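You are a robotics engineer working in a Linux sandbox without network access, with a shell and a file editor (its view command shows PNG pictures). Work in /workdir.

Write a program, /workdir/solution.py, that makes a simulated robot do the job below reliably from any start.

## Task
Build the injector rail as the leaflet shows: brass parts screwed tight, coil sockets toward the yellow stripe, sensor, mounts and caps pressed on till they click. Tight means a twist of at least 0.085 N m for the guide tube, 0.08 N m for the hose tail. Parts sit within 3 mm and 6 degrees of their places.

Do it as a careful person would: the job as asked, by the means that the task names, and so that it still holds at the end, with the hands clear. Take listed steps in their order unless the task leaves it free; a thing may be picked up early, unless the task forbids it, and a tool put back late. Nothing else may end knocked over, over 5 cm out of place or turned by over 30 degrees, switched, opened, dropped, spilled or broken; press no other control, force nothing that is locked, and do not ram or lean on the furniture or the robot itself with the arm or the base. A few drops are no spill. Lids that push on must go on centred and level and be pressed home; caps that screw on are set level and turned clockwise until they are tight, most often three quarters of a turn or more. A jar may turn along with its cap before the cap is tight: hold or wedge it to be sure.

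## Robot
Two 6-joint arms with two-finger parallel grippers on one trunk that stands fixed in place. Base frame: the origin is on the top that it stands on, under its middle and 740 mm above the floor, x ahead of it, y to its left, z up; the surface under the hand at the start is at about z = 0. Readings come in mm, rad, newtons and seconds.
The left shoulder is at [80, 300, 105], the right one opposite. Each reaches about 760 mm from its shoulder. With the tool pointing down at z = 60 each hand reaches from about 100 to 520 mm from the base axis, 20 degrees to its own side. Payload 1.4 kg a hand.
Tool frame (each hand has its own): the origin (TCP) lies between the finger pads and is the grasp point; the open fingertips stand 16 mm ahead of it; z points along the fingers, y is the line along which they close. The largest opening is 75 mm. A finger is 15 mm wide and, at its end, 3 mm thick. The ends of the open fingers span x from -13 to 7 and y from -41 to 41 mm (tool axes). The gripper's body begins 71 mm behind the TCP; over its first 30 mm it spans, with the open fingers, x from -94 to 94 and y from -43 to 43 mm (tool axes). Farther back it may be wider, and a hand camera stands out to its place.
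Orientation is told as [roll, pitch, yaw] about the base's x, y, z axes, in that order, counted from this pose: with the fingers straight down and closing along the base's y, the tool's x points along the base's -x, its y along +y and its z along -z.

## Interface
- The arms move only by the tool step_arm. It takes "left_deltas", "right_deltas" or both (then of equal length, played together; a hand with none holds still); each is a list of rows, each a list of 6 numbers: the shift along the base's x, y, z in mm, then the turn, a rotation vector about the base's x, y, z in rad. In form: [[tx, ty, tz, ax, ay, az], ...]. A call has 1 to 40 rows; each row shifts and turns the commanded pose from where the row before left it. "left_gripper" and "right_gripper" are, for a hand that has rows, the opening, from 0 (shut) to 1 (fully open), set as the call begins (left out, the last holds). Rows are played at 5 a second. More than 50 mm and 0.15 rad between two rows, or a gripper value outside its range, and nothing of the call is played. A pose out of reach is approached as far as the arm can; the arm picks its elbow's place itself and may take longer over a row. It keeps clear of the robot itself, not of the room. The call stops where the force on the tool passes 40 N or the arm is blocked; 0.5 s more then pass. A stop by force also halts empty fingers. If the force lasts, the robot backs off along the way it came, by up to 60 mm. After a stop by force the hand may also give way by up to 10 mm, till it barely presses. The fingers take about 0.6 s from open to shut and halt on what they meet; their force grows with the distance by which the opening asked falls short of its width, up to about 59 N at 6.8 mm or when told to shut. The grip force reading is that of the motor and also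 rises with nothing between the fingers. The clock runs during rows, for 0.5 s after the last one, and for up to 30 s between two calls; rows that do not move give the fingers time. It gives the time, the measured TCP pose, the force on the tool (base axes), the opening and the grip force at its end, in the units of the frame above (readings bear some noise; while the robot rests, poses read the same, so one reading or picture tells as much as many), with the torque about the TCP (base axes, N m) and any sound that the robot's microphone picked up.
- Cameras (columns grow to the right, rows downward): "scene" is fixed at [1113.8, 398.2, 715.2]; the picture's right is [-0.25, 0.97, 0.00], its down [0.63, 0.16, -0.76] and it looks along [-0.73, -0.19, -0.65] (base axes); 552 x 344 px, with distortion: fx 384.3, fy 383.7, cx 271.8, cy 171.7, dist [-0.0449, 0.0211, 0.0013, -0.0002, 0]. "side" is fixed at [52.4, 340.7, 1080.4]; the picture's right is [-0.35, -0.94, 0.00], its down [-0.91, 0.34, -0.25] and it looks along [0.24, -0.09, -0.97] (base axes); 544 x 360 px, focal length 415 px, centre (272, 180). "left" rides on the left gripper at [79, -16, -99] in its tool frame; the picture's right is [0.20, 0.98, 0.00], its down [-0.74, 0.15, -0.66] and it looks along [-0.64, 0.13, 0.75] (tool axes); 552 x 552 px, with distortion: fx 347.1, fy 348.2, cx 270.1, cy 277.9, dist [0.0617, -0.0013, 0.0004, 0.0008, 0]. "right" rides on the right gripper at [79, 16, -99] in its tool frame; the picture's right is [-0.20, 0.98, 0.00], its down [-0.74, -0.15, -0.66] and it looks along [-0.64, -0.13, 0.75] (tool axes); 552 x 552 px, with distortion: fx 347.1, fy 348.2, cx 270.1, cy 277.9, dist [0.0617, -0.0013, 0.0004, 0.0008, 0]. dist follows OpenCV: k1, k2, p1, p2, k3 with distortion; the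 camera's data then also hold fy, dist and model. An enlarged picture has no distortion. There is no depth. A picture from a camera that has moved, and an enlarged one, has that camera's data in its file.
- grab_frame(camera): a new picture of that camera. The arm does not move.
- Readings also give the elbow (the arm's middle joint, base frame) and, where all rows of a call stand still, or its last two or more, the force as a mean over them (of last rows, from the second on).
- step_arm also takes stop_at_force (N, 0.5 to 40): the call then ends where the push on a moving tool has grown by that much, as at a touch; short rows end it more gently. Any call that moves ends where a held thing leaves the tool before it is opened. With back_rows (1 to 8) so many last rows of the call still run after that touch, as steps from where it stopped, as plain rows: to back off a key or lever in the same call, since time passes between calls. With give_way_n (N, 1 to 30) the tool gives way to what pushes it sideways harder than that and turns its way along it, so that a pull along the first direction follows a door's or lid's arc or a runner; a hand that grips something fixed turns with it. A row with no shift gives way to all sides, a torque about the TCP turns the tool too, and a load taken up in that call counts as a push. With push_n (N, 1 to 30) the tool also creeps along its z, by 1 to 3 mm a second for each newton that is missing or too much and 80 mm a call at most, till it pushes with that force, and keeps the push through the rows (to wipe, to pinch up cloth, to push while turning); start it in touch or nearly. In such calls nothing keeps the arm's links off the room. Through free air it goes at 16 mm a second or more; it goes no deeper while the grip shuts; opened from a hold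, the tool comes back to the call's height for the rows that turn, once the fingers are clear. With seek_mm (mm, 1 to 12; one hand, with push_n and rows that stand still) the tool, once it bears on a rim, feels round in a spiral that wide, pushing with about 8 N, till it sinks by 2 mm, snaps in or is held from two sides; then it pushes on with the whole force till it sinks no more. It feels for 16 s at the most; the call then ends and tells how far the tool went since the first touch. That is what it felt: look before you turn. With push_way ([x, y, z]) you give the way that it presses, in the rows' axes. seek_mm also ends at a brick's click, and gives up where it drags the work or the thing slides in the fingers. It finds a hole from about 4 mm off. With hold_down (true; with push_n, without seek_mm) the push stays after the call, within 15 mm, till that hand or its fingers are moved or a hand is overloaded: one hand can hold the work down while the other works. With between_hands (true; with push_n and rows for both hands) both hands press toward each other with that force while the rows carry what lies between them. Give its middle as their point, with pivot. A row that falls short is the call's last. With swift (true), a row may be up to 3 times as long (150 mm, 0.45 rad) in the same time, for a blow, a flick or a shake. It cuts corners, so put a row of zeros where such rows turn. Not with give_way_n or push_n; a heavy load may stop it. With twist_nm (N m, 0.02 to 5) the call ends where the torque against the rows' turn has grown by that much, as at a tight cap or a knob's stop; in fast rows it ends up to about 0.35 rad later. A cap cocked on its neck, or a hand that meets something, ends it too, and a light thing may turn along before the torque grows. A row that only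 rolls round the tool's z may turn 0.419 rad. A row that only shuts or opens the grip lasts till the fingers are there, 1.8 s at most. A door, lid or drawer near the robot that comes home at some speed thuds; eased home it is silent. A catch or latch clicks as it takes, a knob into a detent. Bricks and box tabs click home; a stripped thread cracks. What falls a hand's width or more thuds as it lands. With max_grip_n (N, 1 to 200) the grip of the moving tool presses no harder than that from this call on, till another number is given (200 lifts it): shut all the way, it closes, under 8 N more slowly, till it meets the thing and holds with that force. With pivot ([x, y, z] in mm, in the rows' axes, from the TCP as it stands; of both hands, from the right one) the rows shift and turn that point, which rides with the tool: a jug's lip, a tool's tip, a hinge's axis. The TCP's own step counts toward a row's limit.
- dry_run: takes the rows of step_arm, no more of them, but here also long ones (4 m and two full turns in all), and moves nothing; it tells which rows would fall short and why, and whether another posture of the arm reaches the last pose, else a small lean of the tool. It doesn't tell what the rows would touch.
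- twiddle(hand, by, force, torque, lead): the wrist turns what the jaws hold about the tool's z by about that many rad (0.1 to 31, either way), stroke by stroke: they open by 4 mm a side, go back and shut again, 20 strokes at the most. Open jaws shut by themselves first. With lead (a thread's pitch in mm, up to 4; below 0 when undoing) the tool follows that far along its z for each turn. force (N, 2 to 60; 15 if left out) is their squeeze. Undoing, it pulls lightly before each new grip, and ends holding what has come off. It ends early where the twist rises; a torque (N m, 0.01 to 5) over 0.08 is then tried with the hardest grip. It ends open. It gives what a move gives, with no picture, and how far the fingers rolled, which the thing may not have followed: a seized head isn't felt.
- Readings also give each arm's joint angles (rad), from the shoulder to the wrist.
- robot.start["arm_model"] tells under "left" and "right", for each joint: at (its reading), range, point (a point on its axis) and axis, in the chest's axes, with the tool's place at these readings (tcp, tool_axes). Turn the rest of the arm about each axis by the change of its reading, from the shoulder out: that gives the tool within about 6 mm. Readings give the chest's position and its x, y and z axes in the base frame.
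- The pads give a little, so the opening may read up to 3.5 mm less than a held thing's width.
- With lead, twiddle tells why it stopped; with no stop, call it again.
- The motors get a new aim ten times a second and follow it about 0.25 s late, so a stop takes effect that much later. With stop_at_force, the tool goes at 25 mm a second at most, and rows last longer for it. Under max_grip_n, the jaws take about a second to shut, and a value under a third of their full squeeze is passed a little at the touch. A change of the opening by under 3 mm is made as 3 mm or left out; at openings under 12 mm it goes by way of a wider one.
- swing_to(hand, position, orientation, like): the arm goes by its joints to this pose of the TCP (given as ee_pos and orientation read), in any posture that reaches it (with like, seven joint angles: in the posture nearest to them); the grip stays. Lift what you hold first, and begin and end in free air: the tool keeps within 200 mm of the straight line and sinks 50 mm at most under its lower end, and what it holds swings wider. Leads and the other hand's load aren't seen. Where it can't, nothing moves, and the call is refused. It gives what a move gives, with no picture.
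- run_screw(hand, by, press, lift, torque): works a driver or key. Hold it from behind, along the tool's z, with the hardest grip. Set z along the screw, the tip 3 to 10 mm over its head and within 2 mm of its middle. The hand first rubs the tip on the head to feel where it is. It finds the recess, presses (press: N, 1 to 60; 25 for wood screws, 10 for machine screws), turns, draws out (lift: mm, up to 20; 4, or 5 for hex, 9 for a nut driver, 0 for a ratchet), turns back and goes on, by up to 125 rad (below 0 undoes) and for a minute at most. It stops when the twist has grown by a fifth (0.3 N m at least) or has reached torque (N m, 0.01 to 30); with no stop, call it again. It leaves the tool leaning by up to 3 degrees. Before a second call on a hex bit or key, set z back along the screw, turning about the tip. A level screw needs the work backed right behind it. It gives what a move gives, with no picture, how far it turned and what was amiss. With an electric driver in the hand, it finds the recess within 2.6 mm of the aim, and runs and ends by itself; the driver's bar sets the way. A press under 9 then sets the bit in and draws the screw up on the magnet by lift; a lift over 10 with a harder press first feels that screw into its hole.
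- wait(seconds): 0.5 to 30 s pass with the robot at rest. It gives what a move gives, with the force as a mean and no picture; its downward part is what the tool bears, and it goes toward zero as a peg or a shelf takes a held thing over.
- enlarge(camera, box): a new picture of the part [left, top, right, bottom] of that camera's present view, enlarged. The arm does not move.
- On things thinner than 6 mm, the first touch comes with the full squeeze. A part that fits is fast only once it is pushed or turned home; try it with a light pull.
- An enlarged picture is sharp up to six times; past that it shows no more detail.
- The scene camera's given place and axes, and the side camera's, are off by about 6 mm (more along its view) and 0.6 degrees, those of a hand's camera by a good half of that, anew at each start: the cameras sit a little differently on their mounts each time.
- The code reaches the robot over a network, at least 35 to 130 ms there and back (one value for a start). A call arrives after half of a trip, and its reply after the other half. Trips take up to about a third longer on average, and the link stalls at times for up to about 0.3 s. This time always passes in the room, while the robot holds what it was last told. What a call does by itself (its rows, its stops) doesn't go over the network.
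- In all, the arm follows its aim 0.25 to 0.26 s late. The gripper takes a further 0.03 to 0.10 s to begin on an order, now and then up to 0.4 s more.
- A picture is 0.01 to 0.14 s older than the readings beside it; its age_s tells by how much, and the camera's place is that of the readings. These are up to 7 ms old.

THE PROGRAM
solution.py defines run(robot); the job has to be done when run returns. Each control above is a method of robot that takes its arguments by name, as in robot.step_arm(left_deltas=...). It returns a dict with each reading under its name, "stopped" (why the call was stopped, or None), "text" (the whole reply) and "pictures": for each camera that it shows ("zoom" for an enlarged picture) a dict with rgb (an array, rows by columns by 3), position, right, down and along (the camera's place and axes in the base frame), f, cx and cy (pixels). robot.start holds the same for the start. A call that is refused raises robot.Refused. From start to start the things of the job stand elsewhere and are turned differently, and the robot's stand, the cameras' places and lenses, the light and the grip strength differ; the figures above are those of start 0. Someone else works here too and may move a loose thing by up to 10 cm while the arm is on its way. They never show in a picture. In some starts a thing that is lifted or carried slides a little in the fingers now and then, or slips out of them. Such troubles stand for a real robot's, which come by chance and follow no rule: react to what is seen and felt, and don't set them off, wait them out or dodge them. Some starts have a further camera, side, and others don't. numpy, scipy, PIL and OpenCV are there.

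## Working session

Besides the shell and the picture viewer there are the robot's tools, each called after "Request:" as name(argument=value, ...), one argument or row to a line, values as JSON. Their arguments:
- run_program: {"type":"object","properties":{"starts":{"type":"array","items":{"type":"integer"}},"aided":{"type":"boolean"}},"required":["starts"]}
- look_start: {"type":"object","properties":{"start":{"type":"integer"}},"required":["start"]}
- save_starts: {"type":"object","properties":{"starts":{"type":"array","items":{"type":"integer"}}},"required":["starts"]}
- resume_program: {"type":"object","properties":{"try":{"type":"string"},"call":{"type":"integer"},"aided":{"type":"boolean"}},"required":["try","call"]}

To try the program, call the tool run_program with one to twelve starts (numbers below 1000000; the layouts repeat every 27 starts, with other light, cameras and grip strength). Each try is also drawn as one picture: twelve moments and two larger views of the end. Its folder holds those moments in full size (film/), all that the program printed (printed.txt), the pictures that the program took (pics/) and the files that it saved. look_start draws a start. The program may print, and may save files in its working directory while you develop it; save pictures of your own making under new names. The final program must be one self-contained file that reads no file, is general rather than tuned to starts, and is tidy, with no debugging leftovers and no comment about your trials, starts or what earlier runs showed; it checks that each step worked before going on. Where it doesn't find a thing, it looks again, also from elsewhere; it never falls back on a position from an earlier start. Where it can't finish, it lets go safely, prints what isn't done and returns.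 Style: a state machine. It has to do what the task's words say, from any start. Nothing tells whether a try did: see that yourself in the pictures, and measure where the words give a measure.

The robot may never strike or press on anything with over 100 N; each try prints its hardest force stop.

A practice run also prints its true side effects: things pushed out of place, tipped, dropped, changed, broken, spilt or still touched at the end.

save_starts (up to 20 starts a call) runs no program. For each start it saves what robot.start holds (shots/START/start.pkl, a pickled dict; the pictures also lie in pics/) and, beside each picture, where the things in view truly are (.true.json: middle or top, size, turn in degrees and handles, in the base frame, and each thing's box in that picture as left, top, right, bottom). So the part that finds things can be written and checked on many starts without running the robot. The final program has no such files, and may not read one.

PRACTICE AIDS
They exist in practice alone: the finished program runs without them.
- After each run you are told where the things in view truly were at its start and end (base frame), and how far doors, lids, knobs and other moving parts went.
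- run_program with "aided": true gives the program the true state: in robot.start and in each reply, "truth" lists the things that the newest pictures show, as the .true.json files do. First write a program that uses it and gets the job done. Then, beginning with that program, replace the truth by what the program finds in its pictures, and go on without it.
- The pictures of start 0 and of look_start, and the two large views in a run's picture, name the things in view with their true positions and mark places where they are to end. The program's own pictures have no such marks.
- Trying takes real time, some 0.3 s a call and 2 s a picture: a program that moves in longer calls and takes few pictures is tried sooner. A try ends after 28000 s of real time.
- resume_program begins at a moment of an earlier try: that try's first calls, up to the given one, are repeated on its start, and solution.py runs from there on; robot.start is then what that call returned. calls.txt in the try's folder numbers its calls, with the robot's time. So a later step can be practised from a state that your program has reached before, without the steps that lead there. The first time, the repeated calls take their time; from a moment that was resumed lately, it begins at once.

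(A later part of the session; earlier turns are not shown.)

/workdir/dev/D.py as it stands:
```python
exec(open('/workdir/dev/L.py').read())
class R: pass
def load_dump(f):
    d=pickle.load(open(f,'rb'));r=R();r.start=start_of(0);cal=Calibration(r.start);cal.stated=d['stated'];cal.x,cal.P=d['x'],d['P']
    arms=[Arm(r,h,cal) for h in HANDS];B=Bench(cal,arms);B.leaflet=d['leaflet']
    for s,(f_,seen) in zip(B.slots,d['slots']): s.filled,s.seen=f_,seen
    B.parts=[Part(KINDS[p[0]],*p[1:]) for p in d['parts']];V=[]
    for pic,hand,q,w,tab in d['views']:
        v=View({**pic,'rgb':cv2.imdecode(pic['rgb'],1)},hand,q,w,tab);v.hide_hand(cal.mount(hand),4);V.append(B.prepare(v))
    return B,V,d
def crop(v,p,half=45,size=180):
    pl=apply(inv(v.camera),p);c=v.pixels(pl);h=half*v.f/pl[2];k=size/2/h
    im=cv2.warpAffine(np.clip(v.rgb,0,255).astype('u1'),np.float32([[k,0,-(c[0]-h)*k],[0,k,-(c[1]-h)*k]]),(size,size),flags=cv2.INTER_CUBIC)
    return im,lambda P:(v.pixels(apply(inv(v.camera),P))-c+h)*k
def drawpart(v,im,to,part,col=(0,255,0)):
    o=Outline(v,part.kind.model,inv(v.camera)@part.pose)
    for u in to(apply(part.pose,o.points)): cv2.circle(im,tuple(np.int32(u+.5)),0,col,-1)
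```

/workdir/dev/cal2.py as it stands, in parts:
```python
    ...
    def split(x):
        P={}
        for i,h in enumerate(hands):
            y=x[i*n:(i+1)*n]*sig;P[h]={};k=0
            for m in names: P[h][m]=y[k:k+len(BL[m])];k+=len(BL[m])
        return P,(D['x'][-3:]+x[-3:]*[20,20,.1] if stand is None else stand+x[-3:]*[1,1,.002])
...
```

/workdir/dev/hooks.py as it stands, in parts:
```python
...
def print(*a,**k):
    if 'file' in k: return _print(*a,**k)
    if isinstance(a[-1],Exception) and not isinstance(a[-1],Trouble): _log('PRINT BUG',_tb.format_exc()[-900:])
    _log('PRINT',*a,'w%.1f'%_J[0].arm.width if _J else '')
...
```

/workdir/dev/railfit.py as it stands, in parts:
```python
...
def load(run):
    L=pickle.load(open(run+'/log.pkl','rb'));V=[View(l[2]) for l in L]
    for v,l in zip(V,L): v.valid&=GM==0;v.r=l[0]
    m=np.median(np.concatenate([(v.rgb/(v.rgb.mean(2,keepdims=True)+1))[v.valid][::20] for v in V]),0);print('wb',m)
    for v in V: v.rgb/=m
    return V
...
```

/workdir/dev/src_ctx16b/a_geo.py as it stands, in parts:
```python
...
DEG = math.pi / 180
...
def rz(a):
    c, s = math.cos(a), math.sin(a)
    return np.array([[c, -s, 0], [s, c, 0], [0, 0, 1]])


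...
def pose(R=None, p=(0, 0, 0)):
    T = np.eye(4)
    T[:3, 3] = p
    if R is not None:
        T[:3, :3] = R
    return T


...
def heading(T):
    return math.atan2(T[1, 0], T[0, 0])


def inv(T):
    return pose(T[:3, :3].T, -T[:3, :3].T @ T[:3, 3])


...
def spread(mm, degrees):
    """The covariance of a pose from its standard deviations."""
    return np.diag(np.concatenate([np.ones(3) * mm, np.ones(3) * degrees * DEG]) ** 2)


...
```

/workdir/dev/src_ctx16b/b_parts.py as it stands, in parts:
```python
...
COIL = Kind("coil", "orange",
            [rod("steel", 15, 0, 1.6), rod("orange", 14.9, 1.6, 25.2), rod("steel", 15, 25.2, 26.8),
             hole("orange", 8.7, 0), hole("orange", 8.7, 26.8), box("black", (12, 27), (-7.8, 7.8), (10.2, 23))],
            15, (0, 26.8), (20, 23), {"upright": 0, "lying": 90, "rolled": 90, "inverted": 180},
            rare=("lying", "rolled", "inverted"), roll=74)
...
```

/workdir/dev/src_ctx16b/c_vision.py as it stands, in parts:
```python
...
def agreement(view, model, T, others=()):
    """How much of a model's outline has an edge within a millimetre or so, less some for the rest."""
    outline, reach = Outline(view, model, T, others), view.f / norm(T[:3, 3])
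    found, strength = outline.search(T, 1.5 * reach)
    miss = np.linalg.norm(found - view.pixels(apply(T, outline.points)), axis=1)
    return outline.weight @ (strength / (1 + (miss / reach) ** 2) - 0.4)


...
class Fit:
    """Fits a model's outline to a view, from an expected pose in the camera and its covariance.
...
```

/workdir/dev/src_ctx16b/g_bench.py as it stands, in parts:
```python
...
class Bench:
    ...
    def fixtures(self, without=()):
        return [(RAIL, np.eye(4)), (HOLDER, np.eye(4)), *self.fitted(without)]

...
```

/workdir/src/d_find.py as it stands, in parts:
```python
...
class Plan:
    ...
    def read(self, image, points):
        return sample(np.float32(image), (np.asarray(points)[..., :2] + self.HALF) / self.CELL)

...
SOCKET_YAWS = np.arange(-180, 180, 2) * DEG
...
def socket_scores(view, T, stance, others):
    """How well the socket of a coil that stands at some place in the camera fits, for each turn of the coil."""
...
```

```bash
cd /workdir && cat src/i_eyes.py && sed -n 240,323p src/d_find.py && cat dev/sock.py
```

```text
# ------------------------------------------------------------------- looking

BLANKET = block(np.eye(4), (-900, 900), (-900, 900), (0, 30))
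SURVEY_SWINGS = {"left": np.arange(-1.0, 1.9, 0.4), "right": np.arange(1.0, -1.1, -0.4)}
HELD_SPREAD = spread((1.0, 0.5, 0.8), (0.7, 1.5, 1.0))
SLIPPED_SPREAD = spread((4.0, 0.7, 5.0), (1.0, 12.0, 2.0))


def survey_posture(hand, swing):
    """Like the park posture it keeps the hand higher than a leaflet, so it can be taken before anything is known."""
    return np.array([swing, -0.2, 1.42, 1.49, -0.45 * SIDE[hand], 1.57 * SIDE[hand]])


def park_posture(hand):
    return np.array([0.5 * SIDE[hand], -0.45, 1.38, 1.47, 0, 0])


class Eyes:
    """Takes the hand cameras where they can see, and measures things in their pictures."""

    def __init__(self, bench):
        self.bench, self.calibration = bench, bench.calibration

    def try_travel(self, arm, q, width=None, load=()):
        space = Space(arm, self.bench.blocks(arm) + [BLANKET], max(arm.width, width or 0), load)
        route = None if q is None else space.route(arm.q, q)
        if route:
            arm.parked = False
            arm.follow(route, width)
        return bool(route)

    def travel(self, arm, q, width=None, load=()):
        if not self.try_travel(arm, q, width, load):
            raise Trouble("no clear way for the arm")

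    def view(self, arm, picture, masked=True):
        view = View(picture, arm.hand, arm.read_q, arm.width, arm.table)
        if masked:
            view.hide_hand(self.calibration.mount(arm.hand), 4)
        view.camera = self.calibration.camera(view)
        return view

    def zoom(self, arm, point, span, masked=True):
        """An enlarged view of a ball around a point."""
        lens = arm.robot.start["pictures"][arm.hand]
        place = apply(inv(arm.pose @ self.calibration.mount(arm.hand)), point)
        size = np.array(lens["rgb"].shape[1::-1])
        half = int(np.clip(span * lens["f"] / place[2], size[0] / 11, size.min() / 2))
        centre = np.clip(place[:2] / place[2] * lens["f"] + [lens["cx"], lens["cy"]], half, size - half).astype(int)
        return self.view(arm, arm.picture([int(x) for x in (*(centre - half), *(centre + half))]), masked)

    def look(self, arm, others=()):
        """A view of the bench, and the rail's fit in it if it shows. others: (model, pose) of more things."""
        view = self.view(arm, arm.picture())
        things = [(model, inv(view.camera) @ T) for model, T in [*self.bench.fitted(), *others]]
        fit = sight_rail(view, self.calibration, things)
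        return self.bench.prepare(view), fit

    def viewpoints(self, arm, point, ranges):
        """Postures that show a point in the free half of the picture: (posture, angle from above, range)."""
        blocks, mount = self.bench.blocks(arm), self.calibration.mount(arm.hand)
        space, tall = Space(arm, blocks + [BLANKET], arm.width), self.bench.tall_blocks(arm)
        out = math.atan2(*(point - arm.shoulder)[1::-1])
        for tilt, lean, roll, distance in itertools.product((-20, -5, 10, 25, 40), (0, 22, -22, 44, -44),
                                                            (0, 35, -35, 70, -70, 105, -105), ranges):
            R = rz(out) @ ry(-tilt * DEG) @ rx(lean * DEG) @ rz(roll * DEG) @ DOWN
            ray = R @ mount[:3, :3] @ [0, -0.33, 0.944]
            q = arm.solve(pose(R, point - ray * distance - R @ mount[:3, 3]), 0.08) if ray[2] < -0.5 else None
            sight = point - np.outer(np.arange(30, distance, 20), ray)
            if q is not None and q[2] > 0.55 and distances(tall, sight).min() > 15 and space.room(q) > 18:
                yield q, math.acos(-ray[2]), distance

    def go_to_see(self, arm, point, used):
        """Takes the camera near a point, a little aslant from above, unlike the postures in a list; adds to that."""
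        def cost(option):
            q, slant, distance = option
            sameness = sum(max(0.0, 1 - norm(q - other)) for other in used)
            strain = max(0.0, STRAIGHT_ELBOW - q[2])
            return abs(slant - 32 * DEG) * 4 + distance / 120 + norm(q - arm.q) / 2 + sameness * 6 + strain * 8
        for ranges in ((210, 270), (340, 420, 500)):
            for q, _, _ in sorted(self.viewpoints(arm, point, ranges), key=cost)[:3]:
                if self.try_travel(arm, q):
                    used.append(q)
                    return True
        return False

    def survey(self, arm):
        """Views of the table all around an arm, from high up."""
        shots, swings = [], SURVEY_SWINGS[arm.hand]
        for swing in swings if abs(arm.q[0] - swings[0]) < abs(arm.q[0] - swings[-1]) else swings[::-1]:
            q = survey_posture(arm.hand, swing)
            if not self.calibration.x.any():
                arm.parked = False
                arm.follow([arm.q, q], 0)
            elif not self.try_travel(arm, q, 0):
                continue
            shots.append((arm.picture(), arm.read_q, arm.width))
        shots = shots or [(arm.picture(), arm.read_q, arm.width)]
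        if arm.table is None:
            arm.table = table_colour([picture for picture, _, _ in shots])
        views = [View(picture, arm.hand, q, width, arm.table) for picture, q, width in shots]
        for view in views:
            view.hide_hand(self.calibration.mount(arm.hand), 6)
        return views

    def calibrate(self, arm, count=9):
        """Looks at the rail from postures that differ much, and from others if it shows too seldom. Gives the views."""
        views, fits = [], 0
        for end, ranges in ((70, (200, 290, 380)), (30, (290, 380)), (10, (250, 330, 420))):
            options = [q for y in (-end, end) for q, _, _ in self.viewpoints(arm, np.array([0, y, 20]), ranges)]
            chosen = [arm.q]
            while options and len(chosen) <= count:
                chosen.append(max(options, key=lambda q: min(norm((q - c) * [1, 1, 1, 1, 1, 0.6]) for c in chosen)))
            todo = chosen[1:]
            while todo:
                q = todo.pop(int(np.argmin([norm(q - arm.q) for q in todo])))
                if self.try_travel(arm, q):
                    view, fit = self.look(arm)
                    views.append(view)
                    fits += fit is not None
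            arm.calibrated = fits >= 4
            if arm.calibrated:
                break
        return views

    def loose_part(self, arm, part):
        """Looks closely at where a part should be, and notes what is there. Gives that if it is of the same kind."""
        view = self.zoom(arm, part.centre, 52)
        others = [(model, inv(view.camera) @ T) for model, T in self.bench.fixtures()]
        found = recognise(view, part, self.bench.guises(part.kind.paint), others)
        self.bench.forget(part)
        if found:
            found.setbacks = part.setbacks
            self.bench.enter(found)
        return found if found and found.kind is part.kind else None

    def held_part(self, arm, kind, held, view=None):
        """Measures a part's pose in the tool's frame, from where it should be; None if it isn't seen there."""
        if view is None:
            view = self.zoom(arm, apply(arm.pose @ held, (0, 0, kind.length / 2)), 36, masked=False)
        view.valid, to_camera, A = view.inside, inv(self.calibration.mount(arm.hand)), adjoint(inv(held))
        hand = [(Model([("unsure", corners) for corners in hand_solids(grip_width(kind, held))], spacing=500), to_camera)]
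        fits = [Fit(view, kind.model, to_camera @ held, A @ covariance @ A.T, reach * view.f / 130, hand)
                for covariance, reach in ((HELD_SPREAD, 2.0), (SLIPPED_SPREAD, 7.0))]
        fit = fits[1] if fits[1].support > fits[0].support + 0.08 else fits[0]
        return inv(to_camera) @ fit.pose if fit.support > 0.35 else None

    def seated_part(self, arm, slot):
        """Measures the pose of the part in a slot from where the hand is; None if it isn't seen there."""
        view, rail = self.look(arm)
        camera = view.camera if rail is None else inv(rail.pose)
        if slot.kind in (COIL, PLUNGER):
            view = self.zoom(arm, apply(slot.pose, (0, 0, 15)), 45)
        things = [(model, inv(camera) @ T) for model, T in self.bench.fixtures([slot])]
        yaws = range(0, 60, 12) if slot.fastening == "screw" else range(-24, 25, 12) if slot.kind is COIL else [0]
        reach = view.f / norm(slot.pose[:3, 3] - camera[:3, 3])
        guesses = [inv(camera) @ slot.pose @ pose(rz(yaw * DEG), (0, 0, z)) for z in range(0, 12, 2) for yaw in yaws]
        fits = [Fit(view, slot.kind.model, T, spread((0.6, 0.6, 2), (2, 2, 8)), 2 * reach, things)
                for T in sorted(guesses, key=lambda T: agreement(view, slot.kind.model, T, things))[-3:]]
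        fit = max(fits, key=lambda fit: fit.support)
        return camera @ fit.pose if fit.support > 0.45 and fit.length > 12 else None


    eye, distance = view.camera[:3, 3], norm(part.centre - view.camera[:3, 3])
    ray = Patch(view, part.place[:3, 3], 26).match(part.kind, part.stance, [heading(part.place)]).centre - eye
    guesses = [shift(*eye + ray / norm(ray) * (distance + more) - part.centre) @ part.pose for more in (-10, 0, 10)]
    fits = [Fit(view, model, inv(view.camera) @ guess, spread(7, 4), 3 * view.f / distance)
            for guess in guesses for model in part.kind.looks]
    fit = max(fits, key=lambda fit: fit.support)
    return apply(view.camera @ fit.pose @ inv(part.pose), part.centre) - part.centre if fit.support > 0.45 else None


CLEAR = 7.0
SOCKET = Model([("black", COIL.model.corners[-1])], spacing=1.0)
SOCKET_YAWS = np.arange(-180, 180, 2) * DEG
SPOOL = Model([rod("orange", 15.8, -0.5, 27.3)])


def socket_scores(view, T, stance, others):
    """How well the socket of a coil that stands at some place in the camera fits, for each turn of the coil."""
    scale, s = view.f / norm(T[:3, 3]), SOCKET.samples
    image, orange = cv2.GaussianBlur(view.logs @ CONTRAST, (0, 0), 0.25 * scale), shades(view.logs)["orange"]
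    edges = np.unique(s[:, 6:14].round(3), axis=0, return_inverse=True)[1].ravel() == np.arange(12)[:, None]
    scores = []
    for yaw in SOCKET_YAWS:
        turned = T @ pose(rz(yaw)) @ COIL.stances[stance]
        place, eye = apply(turned, s[:, :3]), inv(turned)[:, 3]
        uv, depth = view.pixels(place), np.linalg.norm(place, axis=1)
        along = view.pixels(apply(turned, s[:, :3] + s[:, 3:6])) - uv
        length = np.linalg.norm(along, axis=1) + 1e-9
        shown = (first_paint([(SPOOL, T), *others], place / depth[:, None])[0] > depth) & view.sees(uv)
        weight = edges * shown * ((s[:, 6:10] @ eye > 0) | (s[:, 10:14] @ eye > 0)) * length / scale
        across = along[:, ::-1] * [1, -1] / length[:, None] * max(1.5, 0.7 * scale)
        sides = uv[:, None] + across[:, None] * [[-3], [-1], [1], [3]]
        lines = np.einsum("en,nsk->esk", weight, sample(image, sides))
        steps = np.linalg.norm(np.diff(lines, axis=1), axis=2) / (weight.sum(1, keepdims=True) + 0.5)
        on_spool = weight.sum(0) @ sample(np.float32(orange), sides).min(1)
        scores.append(weight.sum(1) @ (np.clip(steps @ [-0.5, 1, -0.5] / 0.15, 0, 1) ** 0.5 - 0.25) - 0.75 * on_spool)
    return np.array(scores) + 3 * (stance == "upright")


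def orient_coil(view, coil, expected, stances, others):
    """A standing coil, with the way up and the turn that its socket shows; as expected if that was seen more clearly."""
    scores = np.array([socket_scores(view, inv(view.camera) @ coil.place, stance, others) for stance in stances])
    row, column = np.unravel_index(scores.argmax(), scores.shape)
    best, coil = scores.max(), Part(COIL, stances[row], coil.place @ pose(rz(SOCKET_YAWS[column])))
    scores[row, np.cos(SOCKET_YAWS - SOCKET_YAWS[column]) > math.cos(0.3)] = -np.inf
    clarity = best - scores.max()
    if clarity < min(CLEAR, expected.clarity):
        coil, clarity = Part(COIL, expected.stance, pose(expected.place[:3, :3], coil.place[:3, 3])), expected.clarity
    coil = refine(view, coil, others, 1.5)
    coil.clarity = clarity
    return coil


def bore_contrast(view, cap):
    """How much darker the middle of a standing cap's upper face is than the rest of it."""
    around = np.arange(0, 360, 15) * DEG
    rings = [apply(inv(view.camera) @ cap.place, [(r * math.cos(a), r * math.sin(a), CAP.length) for a in around])
             for r in (2.0, 7.5)]
    middle, rim = (sample(view.logs, view.pixels(ring)[None])[0].mean(1) for ring in rings)
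    return np.percentile(rim, 25) - np.percentile(middle, 25)


def recognise(view, expected, guises, others):
    """What a close view shows where some part is expected: a part of some guises, well measured, or None."""
    patch, best = Patch(view, expected.place[:3, 3], 18), (0.0, None)
    guesses = [patch.match(*guise) for guise in guises]
    guesses.append(Patch(view, expected.place[:3, 3], 4).match(expected.kind, expected.stance))
    if expected.stance in LYING:
        quarter = heading(expected.place) + np.arange(-40, 41, 8) * DEG
        guesses += [patch.match(expected.kind, expected.stance, quarter + k * math.pi / 2) for k in range(4)]
    guesses = list(filter(None, map(plausible, guesses)))
    for guess in guesses:
        if guess.score > max(other.score for other in guesses) - 0.2 and (guess.score > 0.42 or guess.kind is PLUNGER):
            found = refine(view, guess, others)
            stances = [stance for kind, stance in guises if kind is found.kind and stance not in LYING]
            if found.kind is COIL and found.stance in stances:
                found = orient_coil(view, found, expected, stances, others)
            if found.kind is CAP and found.stance in stances:
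                found = Part(CAP, stances[-1 if bore_contrast(view, found) > 0.5 else 0], found.place, found.score)
            merit = found.score + guess.score + 0.05 * ((found.kind, found.stance) == (expected.kind, expected.stance))
            if found.score > 0.5 - 0.1 * over_holder(found) and merit > best[0]:
                best = (merit, found)
    return best[1]


exec(open('/workdir/dev/D.py').read())
cv2.setNumThreads(1)
mode=sys.argv[1];out=[];t0=time.time()
for f in sorted(g for r in sys.argv[2:] for g in glob.glob('/workdir/runs/%s*/d_*_%s.pkl'%(r,mode))):
    if int(f.split('/')[-1][2:6])<1100: continue
    d=pickle.load(open(f,'rb'))
    if mode=='loose':
        if KINDS[d['extra'][0]] is not COIL or d['extra'][1]!='upright': continue
        B,V,d=load_dump(f);v=V[0];others=[(m,inv(v.camera)@T) for m,T in B.fixtures()]
        r=refine(v,Patch(v,d['extra'][2][:3,3],18).match(COIL,'upright',[heading(d['extra'][2])]),others)
        if r.score<.5: continue
        s=socket_scores(v,inv(v.camera)@pose(d['extra'][2][:3,:3],r.place[:3,3]),'upright',others)
    else:
        if not 12<=d['extra'][0]<16 or d['extra'][1] is None: continue
        B,V,d=load_dump(f);v=V[-1];slot=B.slots[d['extra'][0]]
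        things=[(m,inv(v.camera)@T) for m,T in B.fixtures([slot])]
        fit=max((Fit(v,COIL.model,inv(v.camera)@d['extra'][1],spread(k,2),k*1.5*v.f/150,things) for k in (1,3)),key=lambda f:f.support)
        cam=d['extra'][1]@inv(fit.pose);things=[(m,inv(cam)@T) for m,T in B.fixtures([slot])]
        s=socket_scores(v,fit.pose@pose(rz(heading(slot.pose)-heading(d['extra'][1]))),'upright',things)
    i=s.argmax();cl=s[i]-s[np.cos(SOCKET_YAWS-SOCKET_YAWS[i])<math.cos(.3)].max()
    out.append((round(SOCKET_YAWS[i]/DEG),cl))
    if abs(out[-1][0])>25 or cl<4: print(f[14:],out[-1][0],'%.1f %.1f'%(s[i],cl),flush=True)
    if time.time()-t0>170: break
a=np.array(out);print(mode,len(a),np.percentile(a[:,1],[0,2,5,25,50]),time.time()-t0)
```

```bash
cd /workdir && cat dev/c159.py; cat dev/hooks.py | head -120; sed -n 1,81p src/b_parts.py
```

```text
exec(open('/workdir/dev/D.py').read())
ims=[]
for t in (1440,1445,1447):
    B,V,d=load_dump('/workdir/runs/050_start159/d_%04d_loose.pkl'%t);v=V[0]
    k,st,pl=d['extra'];p=Part(COIL,st,pl);f=recognise(v,p,[(COIL,'upright')],[])
    s=socket_scores(v,inv(v.camera)@pose(p=f.place[:3,3]),'upright',[])
    pk=[(round(SOCKET_YAWS[i]/DEG),round(s[i],1)) for i in np.argsort(-s) if s[i]>=s[np.cos(SOCKET_YAWS-SOCKET_YAWS[i])>.95].max()][:4]
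    print(t,heading(f.place)/DEG,f.clarity,pk);ims.append(cv2.resize(np.clip(v.rgb,0,255).astype('u1'),(440,440)))
for t in (1436,1473,1626):
    B,V,d=load_dump('/workdir/runs/050_start159/d_%04d_seated.pkl'%t);ims.append(cv2.resize(np.clip(V[-1].rgb,0,255).astype('u1'),(440,440)))
cv2.imwrite('/tmp/a.png',np.vstack([np.hstack(ims[:3]),np.hstack(ims[3:])])[...,::-1])


# ---- development hooks
import time as _time, traceback as _tb, pickle as _pk, os as _os
np.set_printoptions(precision=1,suppress=True,linewidth=200)
_LOG=open('log.txt','w');_T=[0.0];_J=[];_N=[0]
def _log(*a): print('%6.1f'%_T[0],*a,file=_LOG,flush=True)
_print=print
def print(*a,**k):
    if 'file' in k: return _print(*a,**k)
    if isinstance(a[-1],Exception) and not isinstance(a[-1],Trouble): _log('PRINT BUG',_tb.format_exc()[-900:])
    _log('PRINT',*a,'w%.1f'%_J[0].arm.width if _J else '')
def _shot(view,fit,text,size=276):
    im=np.clip(view.rgb,0,255).astype('u1');k=1
    P=[]
    if fit is not None and hasattr(fit,'outline'):
        U=view.pixels(apply(fit.pose,fit.outline.points));lo,hi=U.min(0),U.max(0);c=(lo+hi)/2;h=max(60,(hi-lo).max()*.75);h=min(h,276);c=np.clip(c,h,552-h)
        k=size/2/h;im=cv2.warpAffine(im,np.float32([[k,0,-(c[0]-h)*k],[0,k,-(c[1]-h)*k]]),(size,size),flags=cv2.INTER_LINEAR)
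        for u,e,st in zip((U-c+h)*k,fit.miss,fit.strength): cv2.circle(im,tuple(np.int32(u+.5)),1,(0,255,0) if abs(e)<max(1,view.f/500) and st>.3 else (255,0,0) if st>.3 else (255,0,255),-1)
    else: im=cv2.resize(im,(size,size),interpolation=cv2.INTER_AREA)
    t='%d %s'%(_T[0],text);cv2.putText(im,t,(3,13),0,.42,(0,0,0),3);cv2.putText(im,t,(3,13),0,.42,(255,255,0),1)
    _os.makedirs('shots',exist_ok=True);cv2.imwrite('shot_%03d_%d_%s.jpg'%(_N[0],_T[0],text.split()[0]),im[...,::-1]);_N[0]+=1
_FITS=[];_fi=Fit.__init__
def _fit(self,view,model,*a,**k):
    _fi(self,view,model,*a,**k);self.view=view;self.model=model;_FITS.append(self);del _FITS[:-40]
Fit.__init__=_fit
def _wrap(cls,name,after):
    f=getattr(cls,name)
    def g(self,*a,**k):
        _FITS.clear();r=f(self,*a,**k);after(self,r,*a,**k);return r
    setattr(cls,name,g)
def _best(): return max(_FITS,key=lambda f:f.support)
def _ang(T): return 'p%s ax%s'%(T[:3,3],T[:3,2]*57.3)
def _lp(self,r,arm,part,*a):
    if not _FITS: return _log('  loose',part.kind.name,part.stance,part.centre,'NOTHING THERE')
    f=min(_FITS,key=lambda f:abs(f.support-r.score)) if r else _best();_dump('loose',self.bench,[f.view],(KINDS.index(part.kind),part.stance,part.place))
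    _shot(f.view,f,'loose %.2f'%f.support);_log('  loose',part.kind.name,part.stance,part.centre,'sup %.2f'%f.support,r and (r.stance+' d%s z%.1f dyaw %.0f'%((r.centre-part.centre),r.place[2,3],wrap(heading(r.place)-heading(part.place))/DEG)))
_wrap(Eyes,'loose_part',_lp)
def _hp(self,r,arm,kind,held,view=None,*a,**k):
    f=_best();_shot(f.view,f,'held %.2f'%f.support);_log('  held',['%.2f'%x.support for x in _FITS],'w%.1f'%arm.width,'was',_ang(held),'now',None if r is None else _ang(r))
_wrap(Eyes,'held_part',_hp)
def _sp(self,r,arm,slot,*a,**k):
    f=max([f for f in _FITS if f.model is slot.kind.model],key=lambda f:f.support);_shot(f.view,f,'seated %.2f'%f.support)
    D=None if r is None else inv(slot.pose)@r
    _dump('seated',self.bench,list({id(x.view):x.view for x in _FITS}.values()),(self.bench.slots.index(slot),r))
    _log('  seated',slot.kind.name,'NONE' if r is None else _ang(D)+' yaw %.1f'%(heading(D)/DEG),'sup %.2f len %d'%(f.support,f.length),*_truth(arm.robot.job))
_wrap(Eyes,'seated_part',_sp)
def _lk(self,r,*a,**k):
    f=r[1] or (_FITS[0] if _FITS else None)
    _log('  look','no rail' if f is None else '%s sup %.2f len %d sur %.1f'%('REJ' if not r[1] else 'ok' if len(_FITS)==1 else 'WIDE' if f is _FITS[1] else 'WEAK',f.support,f.length,f.surprise))
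_wrap(Eyes,'look',_lk)
_vi=View.__init__
def _view(self,picture,hand,q,width,table):
    _vi(self,picture,hand,q,width,table);self.raw=(picture,hand,q,width,table)
View.__init__=_view
def _dump(tag,bench,views,extra=None):
    V=[({**v.raw[0],'rgb':cv2.imencode('.jpg',v.raw[0]['rgb'],[1,96,cv2.IMWRITE_JPEG_SAMPLING_FACTOR,cv2.IMWRITE_JPEG_SAMPLING_FACTOR_444])[1]},*v.raw[1:]) for v in views]
    _pk.dump(dict(views=V,x=bench.calibration.x,P=bench.calibration.P,stated=bench.calibration.stated,leaflet=bench.leaflet,slots=[(s.filled,s.seen) for s in bench.slots],parts=[(KINDS.index(p.kind),p.stance,p.place,p.score,p.seen_from) for p in bench.parts],extra=extra,truth=bench.arms[0].robot.last.get('truth')),open('d_%04d_%s.pkl'%(_T[0],tag),'wb'))
def _up(self,r,views):
    _dump('update%d'%len(views),self,views)
    if len(views)>1: _log('  parts',*['%s/%s(%d,%d)%d'%(p.kind.name[:3],p.stance[0],*p.centre[:2],p.score*100) for p in self.parts])
    else: _shot(views[0],None,'inspect')
_wrap(Bench,'update',_up)
def _nm(self,r):
    _log('  plan',self.kind.name,self.part.stance,self.part.centre,'score %.2f'%self.part.score,r and '%s%s cost %.1f tilt %.0f%s open %d -> %s'%(r.arm.hand,' daring'*self.daring,r.cost,r.tilt/DEG,'',r.opening,'slot' if r.into else (r.result.stance,r.result.centre)))
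_wrap(Planner,'next_move',_nm)
def _am(self,r,move,held): _log('  amend',r and 'cost %.1f tilt %.0f -> %s'%(r.cost,r.tilt/DEG,'slot' if r.into else (r.result.stance,r.result.centre)))
_wrap(Planner,'amend',_am)
def _nu(self,r): _log('  nudge',r and '%s tip%s ax%s way%s'%(r[0].hand,apply(r[1],(0,0,16))-self.part.place[:3,3],r[1][:3,2]*10,r[2])+' lack %d r %d'%(norm(r[3]),norm((self.part.centre-r[0].shoulder)[:2])))
_wrap(Planner,'nudge',_nu)
def _bd(self,r,q,force): _log('  bear',force,'F',np.array(self.reading[self.hand+'_contact_force'])@rz(q[0]),'moved',(read_pose(self.reading,self.hand)-forward(q,self.hand))[:3,3]@rz(q[0]),'w%.1f'%self.width,r or '','CLICK'*self.snapped)
_wrap(Arm,'bear_down',_bd)
def _ri(self,*a,**k):
    if _J and _J[0].nudge and _J[0].held is None and self.width<2: _log('  before rise tip',apply(self.pose,(0,0,16)),'F',np.array(self.reading[self.hand+'_contact_force']),'tcp',np.array(self.reading[self.hand+'_ee_pos']))
    _rs(self,*a,**k)
_rs=Arm.rise;Arm.rise=_ri
_dp=displacement
def displacement(view,part):
    _FITS.clear();r=_dp(view,part)
    if not _FITS: return r
    _shot(view,_best(),'loose %.2f'%_best().support);_log('  displacement',r,'%.2f'%_best().support,view.q/DEG);return r
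_gr=Arm.grip
def _grip(self,width):
    if width and _J and _J[0].slot and _J[0].slot.fastening=='screw' and _J[0].held is None: _log('  twist %.2f'%self.reading[self.hand+'_torque'][2])
    _gr(self,width)
Arm.grip=_grip
def _st(self,r,*a,**k): _log('  settle %.1f'%r)
_wrap(Arm,'settle',_st)
def _stk(self,r,*a,**k): _log('  stroke %.2f of %.2f'%(r[0],a[1]),r[1],self.arm.pose[:3,3]-self.over(a[0],a[2])[:3,3])
_wrap(Job,'stroke',_stk)
_sl=Arm.slide
def _slide(self,T,*a,**k):
    _sl(self,T,*a,**k);d=self.pose[:3,3]-T[:3,3]
    if norm(d)>4: _log('  slide off',d)
Arm.slide=_slide
class _Robot:
    def __init__(self,robot): self._r=robot;self.last={};self.start=robot.start;self.Refused=robot.Refused;self.n=0;self.job=None
    def __getattr__(self,name):
        f=getattr(self._r,name)
        def g(**k):
            r=f(**k);self.n+=1;self.last=r if 'truth' in r else getattr(self,'last',{});_T[0]=r.get('t',_T[0]);j=self.job
            special={a:b for a,b in k.items() if a in('push_n','seek_mm','stop_at_force','twist_nm','by','torque','force','give_way_n')}
            if name!='dry_run' and (special or r.get('stopped') or 'heard' in r['text'] or 'out of reach' in r['text']):
                h=j.arm.hand;extra=[l for l in r['text'].split('\n') if not l.startswith(('t:','left_','right_','chest','left joints allow','right joints allow','truth'))]
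                _log('  #%d'%self.n,name,special,'F',np.array(r[h+'_contact_force']),'M',np.array(r[h+'_torque'])*100,'w',r[h+'_gripper_width'],'tcp',np.array(r[h+'_ee_pos']),'|',' '.join(extra)[:200])
            return r
        return g
def _truth(job,near=None,r=14):
    L=job.arm.robot.last.get('truth') or [];out=[]
    near=job.slot.pose[:3,3] if near is None else near
    for t in L:
        c=apply(job.calibration.stand(),t['centre'])
        if norm((c-near)[:2])<r: out.append('%s z%s yaw%s tilt%s'%(t['name'],t.get('foot_top_z'),t.get('yaw'),t.get('tilt')))
    return out
_run=run
def run(robot):
    robot=_Robot(robot);job=robot.job=Job(robot);_setup(job);_J.append(job)
    for name,f in list(vars(Job).items()):
        if name in _STATES:
            def g(self,f=f,name=name):
def nut(z0, z1):
    """The brass parts' hexagon, with a flat toward +x."""
    paint, points = rod("brass", 13.3, z0, z1, sides=6)
    return paint, np.array(points) @ rz(30 * DEG).T


LYING = ("lying", "rolled")


class Kind:
    """A sort of part. Its frame has the origin in its foot and z along its axis.

    radius and body: the radius and the ends of the section that the fingers take; grips: the best heights on it;
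    stances: how it can rest, with the tilt of its axis; rare: the stances that it has only after a fall;
    roll: how far it is rolled to one side or the other when lying; gloss: faces that may mirror the lamps.
    """

    def __init__(self, name, paint, solids, radius, body, grips, stances, rare=(), roll=0, gloss=()):
        self.name, self.paint, self.model = name, paint, Model(solids)
        self.looks = [self.model, Model([*solids, *gloss])] if gloss else [self.model]
        self.radius, self.body, self.grips, self.rare = radius, body, grips, rare
        self.length, self.skin = self.model.points[:, 2].max(), self.model.samples[:, :3]
        self.stances = {}
        for stance, tilt in stances.items():
            T = pose(ry(tilt * DEG) @ rz({"lying": roll, "rolled": -roll}.get(stance, 0) * DEG))
            self.stances[stance] = self.resting(T @ shift(z=-self.length / 2))

    def resting(self, T):
        """A pose moved up or down until the part touches the table."""
        return shift(z=-apply(T, self.model.points)[:, 2].min()) @ T


PLUNGER = Kind("plunger", "steel",
               [lathe("steel", [(2.4, 6), (25, 6), (25.8, 5.2)]), rod("red", 5.9, 0, 2.4), hole("shine", 5.2, 25.8)],
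               6, (0, 25.8), (19, 22), {"upright": 0, "lying": 90, "inverted": 180})
TUBE = Kind("guide tube", "brass",
            [nut(0, 11.8), lathe("brass", [(11.8, 8.5), (38.8, 8.5), (40.2, 7.1)]),
             lathe("brass", [(40.2, 3.5), (47.2, 3.5), (48, 2.7)])],
            8.5, (11.8, 39.5), (30, 33), {"lying": 97.3, "upright": 0})
TAIL = Kind("hose tail", "brass", [nut(0, 14.3), lathe("brass", [(14.3, 5.3), (22, 6.3), (33, 6.3), (40, 5)])],
            6.3, (14.3, 39), (29, 32), {"lying": 104, "upright": 0})
SENSOR = Kind("sensor", "green",
              [lathe("brass", [(0, 3.3), (0.7, 4), (10.8, 4)]), rod("green", 9, 10.8, 29.3),
               rod("black", 6.5, 29.3, 37)],
              9, (10.8, 29.3), (22,), {"lying": 90, "inverted": 180, "upright": 0}, rare=("upright",))
MOUNT = Kind("mount", "blue",
             [lathe("blue", [(0, 10), (14, 10), (15, 9)]), rod("steel", 8.9, 15, 15.8), rod("steel", 2.4, 15.8, 25)],
             10, (0, 15.8), (11, 14), {"lying": 90, "upright": 0})
COIL = Kind("coil", "orange",
            [rod("steel", 15, 0, 1.6), rod("orange", 14.9, 1.6, 25.2), rod("steel", 15, 25.2, 26.8),
             hole("orange", 8.7, 0), hole("orange", 8.7, 26.8), box("black", (12, 27), (-7.8, 7.8), (10.2, 23))],
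            15, (0, 26.8), (20, 23), {"upright": 0, "lying": 90, "rolled": 90, "inverted": 180},
            rare=("lying", "rolled", "inverted"), roll=74)
CAP = Kind("cap", "black", [lathe("black", [(0, 11.5), (14, 11.5), (15, 10.5)])],
           11.5, (0, 15), (11.5, 14), {"upright": 0, "lying": 90, "inverted": 180},
           rare=("lying", "inverted"), gloss=[hole("shine", 10.5, 15), hole("shine", 11.4, 0)])
KINDS = (PLUNGER, TUBE, TAIL, SENSOR, MOUNT, COIL, CAP)


class Slot:
    """A part's place on the rail, with the height of its foot when home, set on loosely, and meeting its seat."""

    def __init__(self, kind, x, y, home, rest, entry, fastening=None):
        self.kind, self.rest, self.entry, self.fastening = kind, rest, entry, fastening
        self.pose = self.seen = pose(rz(math.pi), (x, y, home))
        self.filled = self.fast = self.done = False
        self.effort = self.misses = self.searches = self.presses = self.firm_presses = 0
        self.viewpoints, self.unseen, self.worked_by = [], [], []


def assembly():
    """The slots, in the leaflet's order."""
    plungers = [Slot(PLUNGER, SEAT_X, y, 38, 38, 45) for y in SEAT_YS]
    tubes = [Slot(TUBE, SEAT_X, y, 38, 42, 64, "screw") for y in SEAT_YS]
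    fittings = [Slot(MOUNT, PEG_X, y, 26, 27.5, 34, "press") for y in (-END_Y, END_Y)]
    fittings += [Slot(SENSOR, SEAT_X, -END_Y, 40, 42, 50, "press"), Slot(TAIL, SEAT_X, END_Y, 38, 42, 45, "screw")]
    coils = [Slot(COIL, SEAT_X, y, 50, 50, 86) for y in SEAT_YS]
    caps = [Slot(CAP, SEAT_X, y, 78, 79.5, 86, "press") for y in SEAT_YS]
    return plungers + tubes + fittings + coils + caps
```

```bash
cd /workdir && cat > dev/rev.py <<'E'
exec(open('/workdir/dev/D.py').read())
cv2.setNumThreads(1)
t0=time.time();n=0
for f in sorted(g for r in sys.argv[1:] for g in glob.glob('/workdir/runs/%s*/d_*_seated.pkl'%r)):
    if int(f.split('/')[-1][2:6])<1100: continue
    d=pickle.load(open(f,'rb'))
    if not 12<=d['extra'][0]<16 or d['extra'][1] is None: continue
    B,V,d=load_dump(f);v=V[-1];slot=B.slots[d['extra'][0]]
    things=[(m,inv(v.camera)@T) for m,T in B.fixtures([slot])]
    fit=max((Fit(v,COIL.model,inv(v.camera)@d['extra'][1],spread(k,2),k*1.5*v.f/150,things) for k in (1,3)),key=lambda f:f.support)
    cam=d['extra'][1]@inv(fit.pose);things=[(m,inv(cam)@T) for m,T in B.fixtures([slot])]
    T=fit.pose@pose(rz(heading(slot.pose)-heading(d['extra'][1])))
    s=socket_scores(v,T,'upright',things)
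    ys=np.arange(-180,180,12);a=np.array([agreement(v,COIL.model,T@pose(rz(y*DEG)),things) for y in ys])
    near=np.abs(SOCKET_YAWS)<30*DEG;far=np.abs(SOCKET_YAWS)>45*DEG
    pk=[(round(SOCKET_YAWS[i]/DEG),round(s[i])) for i in np.argsort(-s) if s[i]>=s[np.cos(SOCKET_YAWS-SOCKET_YAWS[i])>.95].max()][:3]
    print(f[23:33],d['extra'][0],'sup %.2f'%fit.support,'near %.0f far %.0f'%(s[near].max(),s[far].max()),pk,'agr',ys[a.argmax()],'%.2f %.2f'%(a.max(),a[np.abs(ys)<25].max()),flush=True)
    if time.time()-t0>80: break
E
(python dev/rev.py 050_start159 > /tmp/r1.txt &  python dev/rev.py 050_start16 > /tmp/r2.txt; wait); cat /tmp/r1.txt /tmp/r2.txt
```

```text
159/d_1347 12 sup 0.84 near 58 far 20 [(0, 58), (-30, 23), (-74, 20)] agr 0 43.06 43.06
159/d_1376 13 sup 0.80 near 61 far 25 [(0, 61), (-70, 25), (-106, 20)] agr 0 48.49 48.49
159/d_1436 14 sup 0.79 near 61 far 21 [(0, 61), (-106, 21), (-62, 18)] agr 0 46.48 46.48
159/d_1473 15 sup 0.58 near -15 far 22 [(92, 22), (178, 20), (58, 18)] agr -156 37.48 26.65
159/d_1623 13 sup 0.80 near 71 far 23 [(0, 71), (48, 23), (-114, 14)] agr 0 38.89 38.89
159/d_1626 15 sup 0.58 near -2 far 40 [(178, 40), (-76, 32), (158, 23)] agr -180 43.92 18.89
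159/d_1638 15 sup 0.54 near 16 far 26 [(176, 26), (64, 20), (-52, 18)] agr -180 28.64 13.59
159/d_1648 15 sup 0.54 near -6 far 27 [(-72, 27), (176, 27), (66, 26)] agr -180 32.79 13.76
159/d_1658 15 sup 0.56 near -3 far 27 [(62, 27), (158, 15), (-40, 13)] agr 156 33.53 14.64
159/d_1672 15 sup 0.49 near 4 far 31 [(156, 31), (-72, 17), (-36, 15)] agr 156 33.43 12.04
159/d_1685 15 sup 0.50 near 10 far 29 [(158, 29), (-58, 19), (-36, 14)] agr 156 33.60 12.05
159/d_1700 15 sup 0.54 near 8 far 22 [(148, 22), (-52, 17), (92, 16)] agr 144 29.25 12.87
159/d_1709 15 sup 0.54 near 10 far 29 [(64, 29), (-52, 20), (158, 17)] agr 156 32.63 14.31
159/d_1719 15 sup 0.54 near 6 far 23 [(64, 23), (-50, 19), (-112, 16)] agr 168 30.98 13.44
160/d_1634 12 sup 0.70 near 50 far 33 [(-16, 50), (10, 35), (82, 33)] agr -12 40.68 40.68
160/d_1646 12 sup 0.77 near 60 far 28 [(-2, 60), (-54, 28), (-32, 23)] agr 0 33.61 33.61
160/d_1655 12 sup 0.70 near 75 far 29 [(-2, 75), (-70, 29), (-100, 16)] agr 0 38.11 38.11
160/d_1688 13 sup 0.65 near 78 far 25 [(0, 78), (62, 25), (92, 24)] agr 0 47.83 47.83
160/d_1720 14 sup 0.69 near 71 far 26 [(0, 71), (70, 26), (-80, 19)] agr 0 39.96 39.96
160/d_1751 15 sup 0.74 near 58 far 23 [(0, 58), (22, 30), (76, 23)] agr 0 49.20 49.20
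160/d_1914 13 sup 0.69 near 71 far 34 [(0, 71), (-22, 36), (-70, 34)] agr 0 38.32 38.32
160/d_1917 15 sup 0.69 near 77 far 20 [(0, 77), (40, 26), (86, 20)] agr 0 37.52 37.52
161/d_1625 12 sup 0.72 near 58 far 34 [(0, 58), (-64, 34), (80, 16)] agr 0 45.48 45.48
161/d_1668 13 sup 0.77 near 55 far 8 [(-16, 55), (8, 32), (40, 9)] agr -12 29.95 29.95
161/d_1681 13 sup 0.76 near 65 far 32 [(-2, 65), (86, 32), (-44, 23)] agr 0 39.26 39.26
161/d_1715 14 sup 0.75 near 42 far 31 [(0, 42), (62, 31), (96, 15)] agr 0 45.96 45.96
161/d_1749 15 sup 0.77 near 79 far 24 [(0, 79), (-48, 24), (-74, 18)] agr 0 45.90 45.90
161/d_1938 13 sup 0.65 near 70 far 17 [(-2, 70), (-22, 38), (44, 18)] agr 0 32.48 32.48
161/d_1942 15 sup 0.67 near 66 far 31 [(2, 66), (-66, 31), (88, 28)] agr 0 32.92 32.92
162/d_2336 12 sup 0.84 near 53 far 22 [(14, 53), (-22, 29), (-50, 22)] agr 12 49.57 49.57
162/d_2350 12 sup 0.79 near 76 far 16 [(2, 76), (-68, 16), (116, 1)] agr 0 47.21 47.21
162/d_2378 13 sup 0.81 near 73 far 32 [(0, 73), (74, 32), (-72, 16)] agr 0 44.66 44.66
162/d_2409 14 sup 0.80 near 76 far 27 [(0, 76), (82, 27), (-96, 12)] agr 0 48.99 48.99
162/d_2444 15 sup 0.77 near 76 far 26 [(0, 76), (72, 26), (-74, 23)] agr 0 43.62 43.62
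162/d_2618 13 sup 0.64 near 81 far 27 [(0, 81), (-76, 27), (108, 15)] agr 0 38.94 38.94
162/d_2623 14 sup 0.74 near 75 far 24 [(0, 75), (44, 26), (-104, 24)] agr 0 41.11 41.11
162/d_2626 15 sup 0.75 near 72 far 19 [(0, 72), (-98, 19), (-132, 18)] agr 0 38.49 38.49
163/d_1571 12 sup 0.86 near 50 far 20 [(-14, 50), (-36, 28), (-74, 20)] agr -12 41.82 41.82
163/d_1584 12 sup 0.79 near 47 far 22 [(0, 47), (-66, 22), (34, 20)] agr 0 42.17 42.17
163/d_1612 13 sup 0.71 near 47 far 23 [(0, 47), (70, 23), (-70, 20)] agr 0 42.47 42.47
163/d_1683 14 sup 0.88 near 51 far 21 [(2, 51), (36, 39), (-102, 21)] agr 0 36.17 36.17
163/d_1712 15 sup 0.71 near 37 far 20 [(0, 37), (-20, 30), (22, 26)] agr 0 44.80 44.80
163/d_1920 12 sup 0.79 near 75 far 12 [(-2, 75), (22, 46), (-110, 12)] agr 0 33.92 33.92
163/d_1924 13 sup 0.74 near 74 far 5 [(0, 74), (-32, 26), (60, 5)] agr 0 36.11 36.11
163/d_1928 14 sup 0.83 near 78 far 12 [(0, 78), (110, 12), (-116, 8)] agr 0 41.44 41.44
163/d_1930 15 sup 0.82 near 61 far 23 [(-2, 61), (-30, 27), (-112, 23)] agr 0 37.95 37.95
164/d_1479 12 sup 0.90 near 53 far 13 [(14, 53), (-22, 51), (102, 13)] agr 12 49.94 49.94
164/d_1492 12 sup 0.79 near 76 far 17 [(0, 76), (-68, 17), (-96, 14)] agr 0 46.55 46.55
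164/d_1519 13 sup 0.81 near 71 far 25 [(0, 71), (64, 25), (-70, 15)] agr 0 51.74 51.74
164/d_1576 14 sup 0.81 near 77 far 27 [(0, 77), (70, 27), (-66, 9)] agr 0 51.20 51.20
164/d_1645 15 sup 0.78 near 70 far 17 [(0, 70), (-76, 17), (-108, 16)] agr 0 42.61 42.61
164/d_1804 13 sup 0.78 near 77 far 19 [(0, 77), (-20, 43), (-140, 19)] agr 0 39.52 39.52
164/d_1808 14 sup 0.79 near 71 far 19 [(0, 71), (-30, 30), (-108, 19)] agr 0 38.74 38.74
164/d_1810 15 sup 0.78 near 78 far 20 [(2, 78), (-128, 20), (-52, 16)] agr 0 35.13 35.13
166/d_1536 12 sup 0.80 near 50 far 20 [(-14, 50), (-78, 20), (-114, 19)] agr -12 41.89 41.89
166/d_1550 12 sup 0.79 near 61 far 17 [(2, 61), (-106, 17), (-68, 12)] agr 0 44.11 44.11
166/d_1588 13 sup 0.75 near 61 far 25 [(0, 61), (-20, 26), (-72, 25)] agr 0 45.67 45.67
166/d_1625 14 sup 0.77 near 50 far 21 [(-14, 50), (-80, 21), (120, 17)] agr -24 31.11 31.11
166/d_1639 14 sup 0.81 near 61 far 31 [(2, 61), (82, 31), (-98, 25)] agr 0 45.08 45.08
166/d_2020 15 sup 0.68 near 32 far 12 [(20, 32), (0, 29), (98, 12)] agr 0 42.09 42.09
166/d_2183 13 sup 0.82 near 74 far 27 [(-2, 74), (46, 27), (-118, 8)] agr 0 38.66 38.66
166/d_2186 15 sup 0.79 near 76 far 26 [(-2, 76), (-74, 26), (-102, 22)] agr 0 39.41 39.41
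167/d_1436 12 sup 0.72 near 52 far 19 [(0, 52), (-30, 22), (-92, 19)] agr 0 36.77 36.77
167/d_1493 13 sup 0.81 near 76 far 22 [(0, 76), (64, 22), (-122, 11)] agr 0 48.53 48.53
167/d_1524 14 sup 0.79 near 50 far 21 [(18, 50), (-16, 43), (-94, 21)] agr -12 23.39 23.39
167/d_1538 14 sup 0.79 near 61 far 25 [(0, 61), (64, 25), (92, 20)] agr 0 49.69 49.69
167/d_1593 15 sup 0.79 near 75 far 28 [(0, 75), (64, 28), (-78, 17)] agr 0 46.52 46.52
167/d_1749 13 sup 0.81 near 73 far 20 [(-2, 73), (46, 20), (-118, 8)] agr 0 37.61 37.61
167/d_1752 15 sup 0.79 near 76 far 24 [(-2, 76), (50, 24), (-38, 23)] agr 0 37.70 37.70
168/d_1584 12 sup 0.78 near 62 far 14 [(2, 62), (-106, 14), (-78, 11)] agr 0 49.06 49.06
168/d_1615 13 sup 0.75 near 60 far 24 [(0, 60), (92, 24), (-56, 14)] agr 0 52.42 52.42
168/d_1652 14 sup 0.89 near 47 far 26 [(-12, 47), (8, 35), (-36, 30)] agr -12 39.54 39.54
168/d_1666 14 sup 0.82 near 77 far 30 [(0, 77), (80, 30), (-80, 15)] agr 0 49.33 49.33
168/d_1700 15 sup 0.76 near 64 far 35 [(0, 64), (-66, 35), (-40, 32)] agr 0 52.55 52.55
168/d_1941 13 sup 0.75 near 66 far 24 [(0, 66), (112, 24), (-66, 20)] agr 0 34.35 34.35
168/d_1945 15 sup 0.65 near 74 far 24 [(0, 74), (-58, 24), (72, 23)] agr 0 41.98 41.98
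169/d_1866 12 sup 0.80 near 77 far 26 [(0, 77), (72, 26), (-82, 13)] agr 0 44.15 44.15
169/d_1894 13 sup 0.74 near 77 far 25 [(0, 77), (92, 25), (-42, 18)] agr 0 49.19 49.19
169/d_1927 14 sup 0.78 near 36 far 18 [(2, 36), (-54, 18), (132, 12)] agr 0 40.90 40.90
169/d_1957 15 sup 0.85 near 76 far 34 [(0, 76), (80, 34), (-108, 27)] agr 0 45.87 45.87
169/d_2118 13 sup 0.64 near 71 far 28 [(0, 71), (-74, 28), (108, 15)] agr 0 41.12 41.12
169/d_2121 15 sup 0.72 near 75 far 26 [(0, 75), (86, 26), (40, 23)] agr 0 42.89 42.89
```

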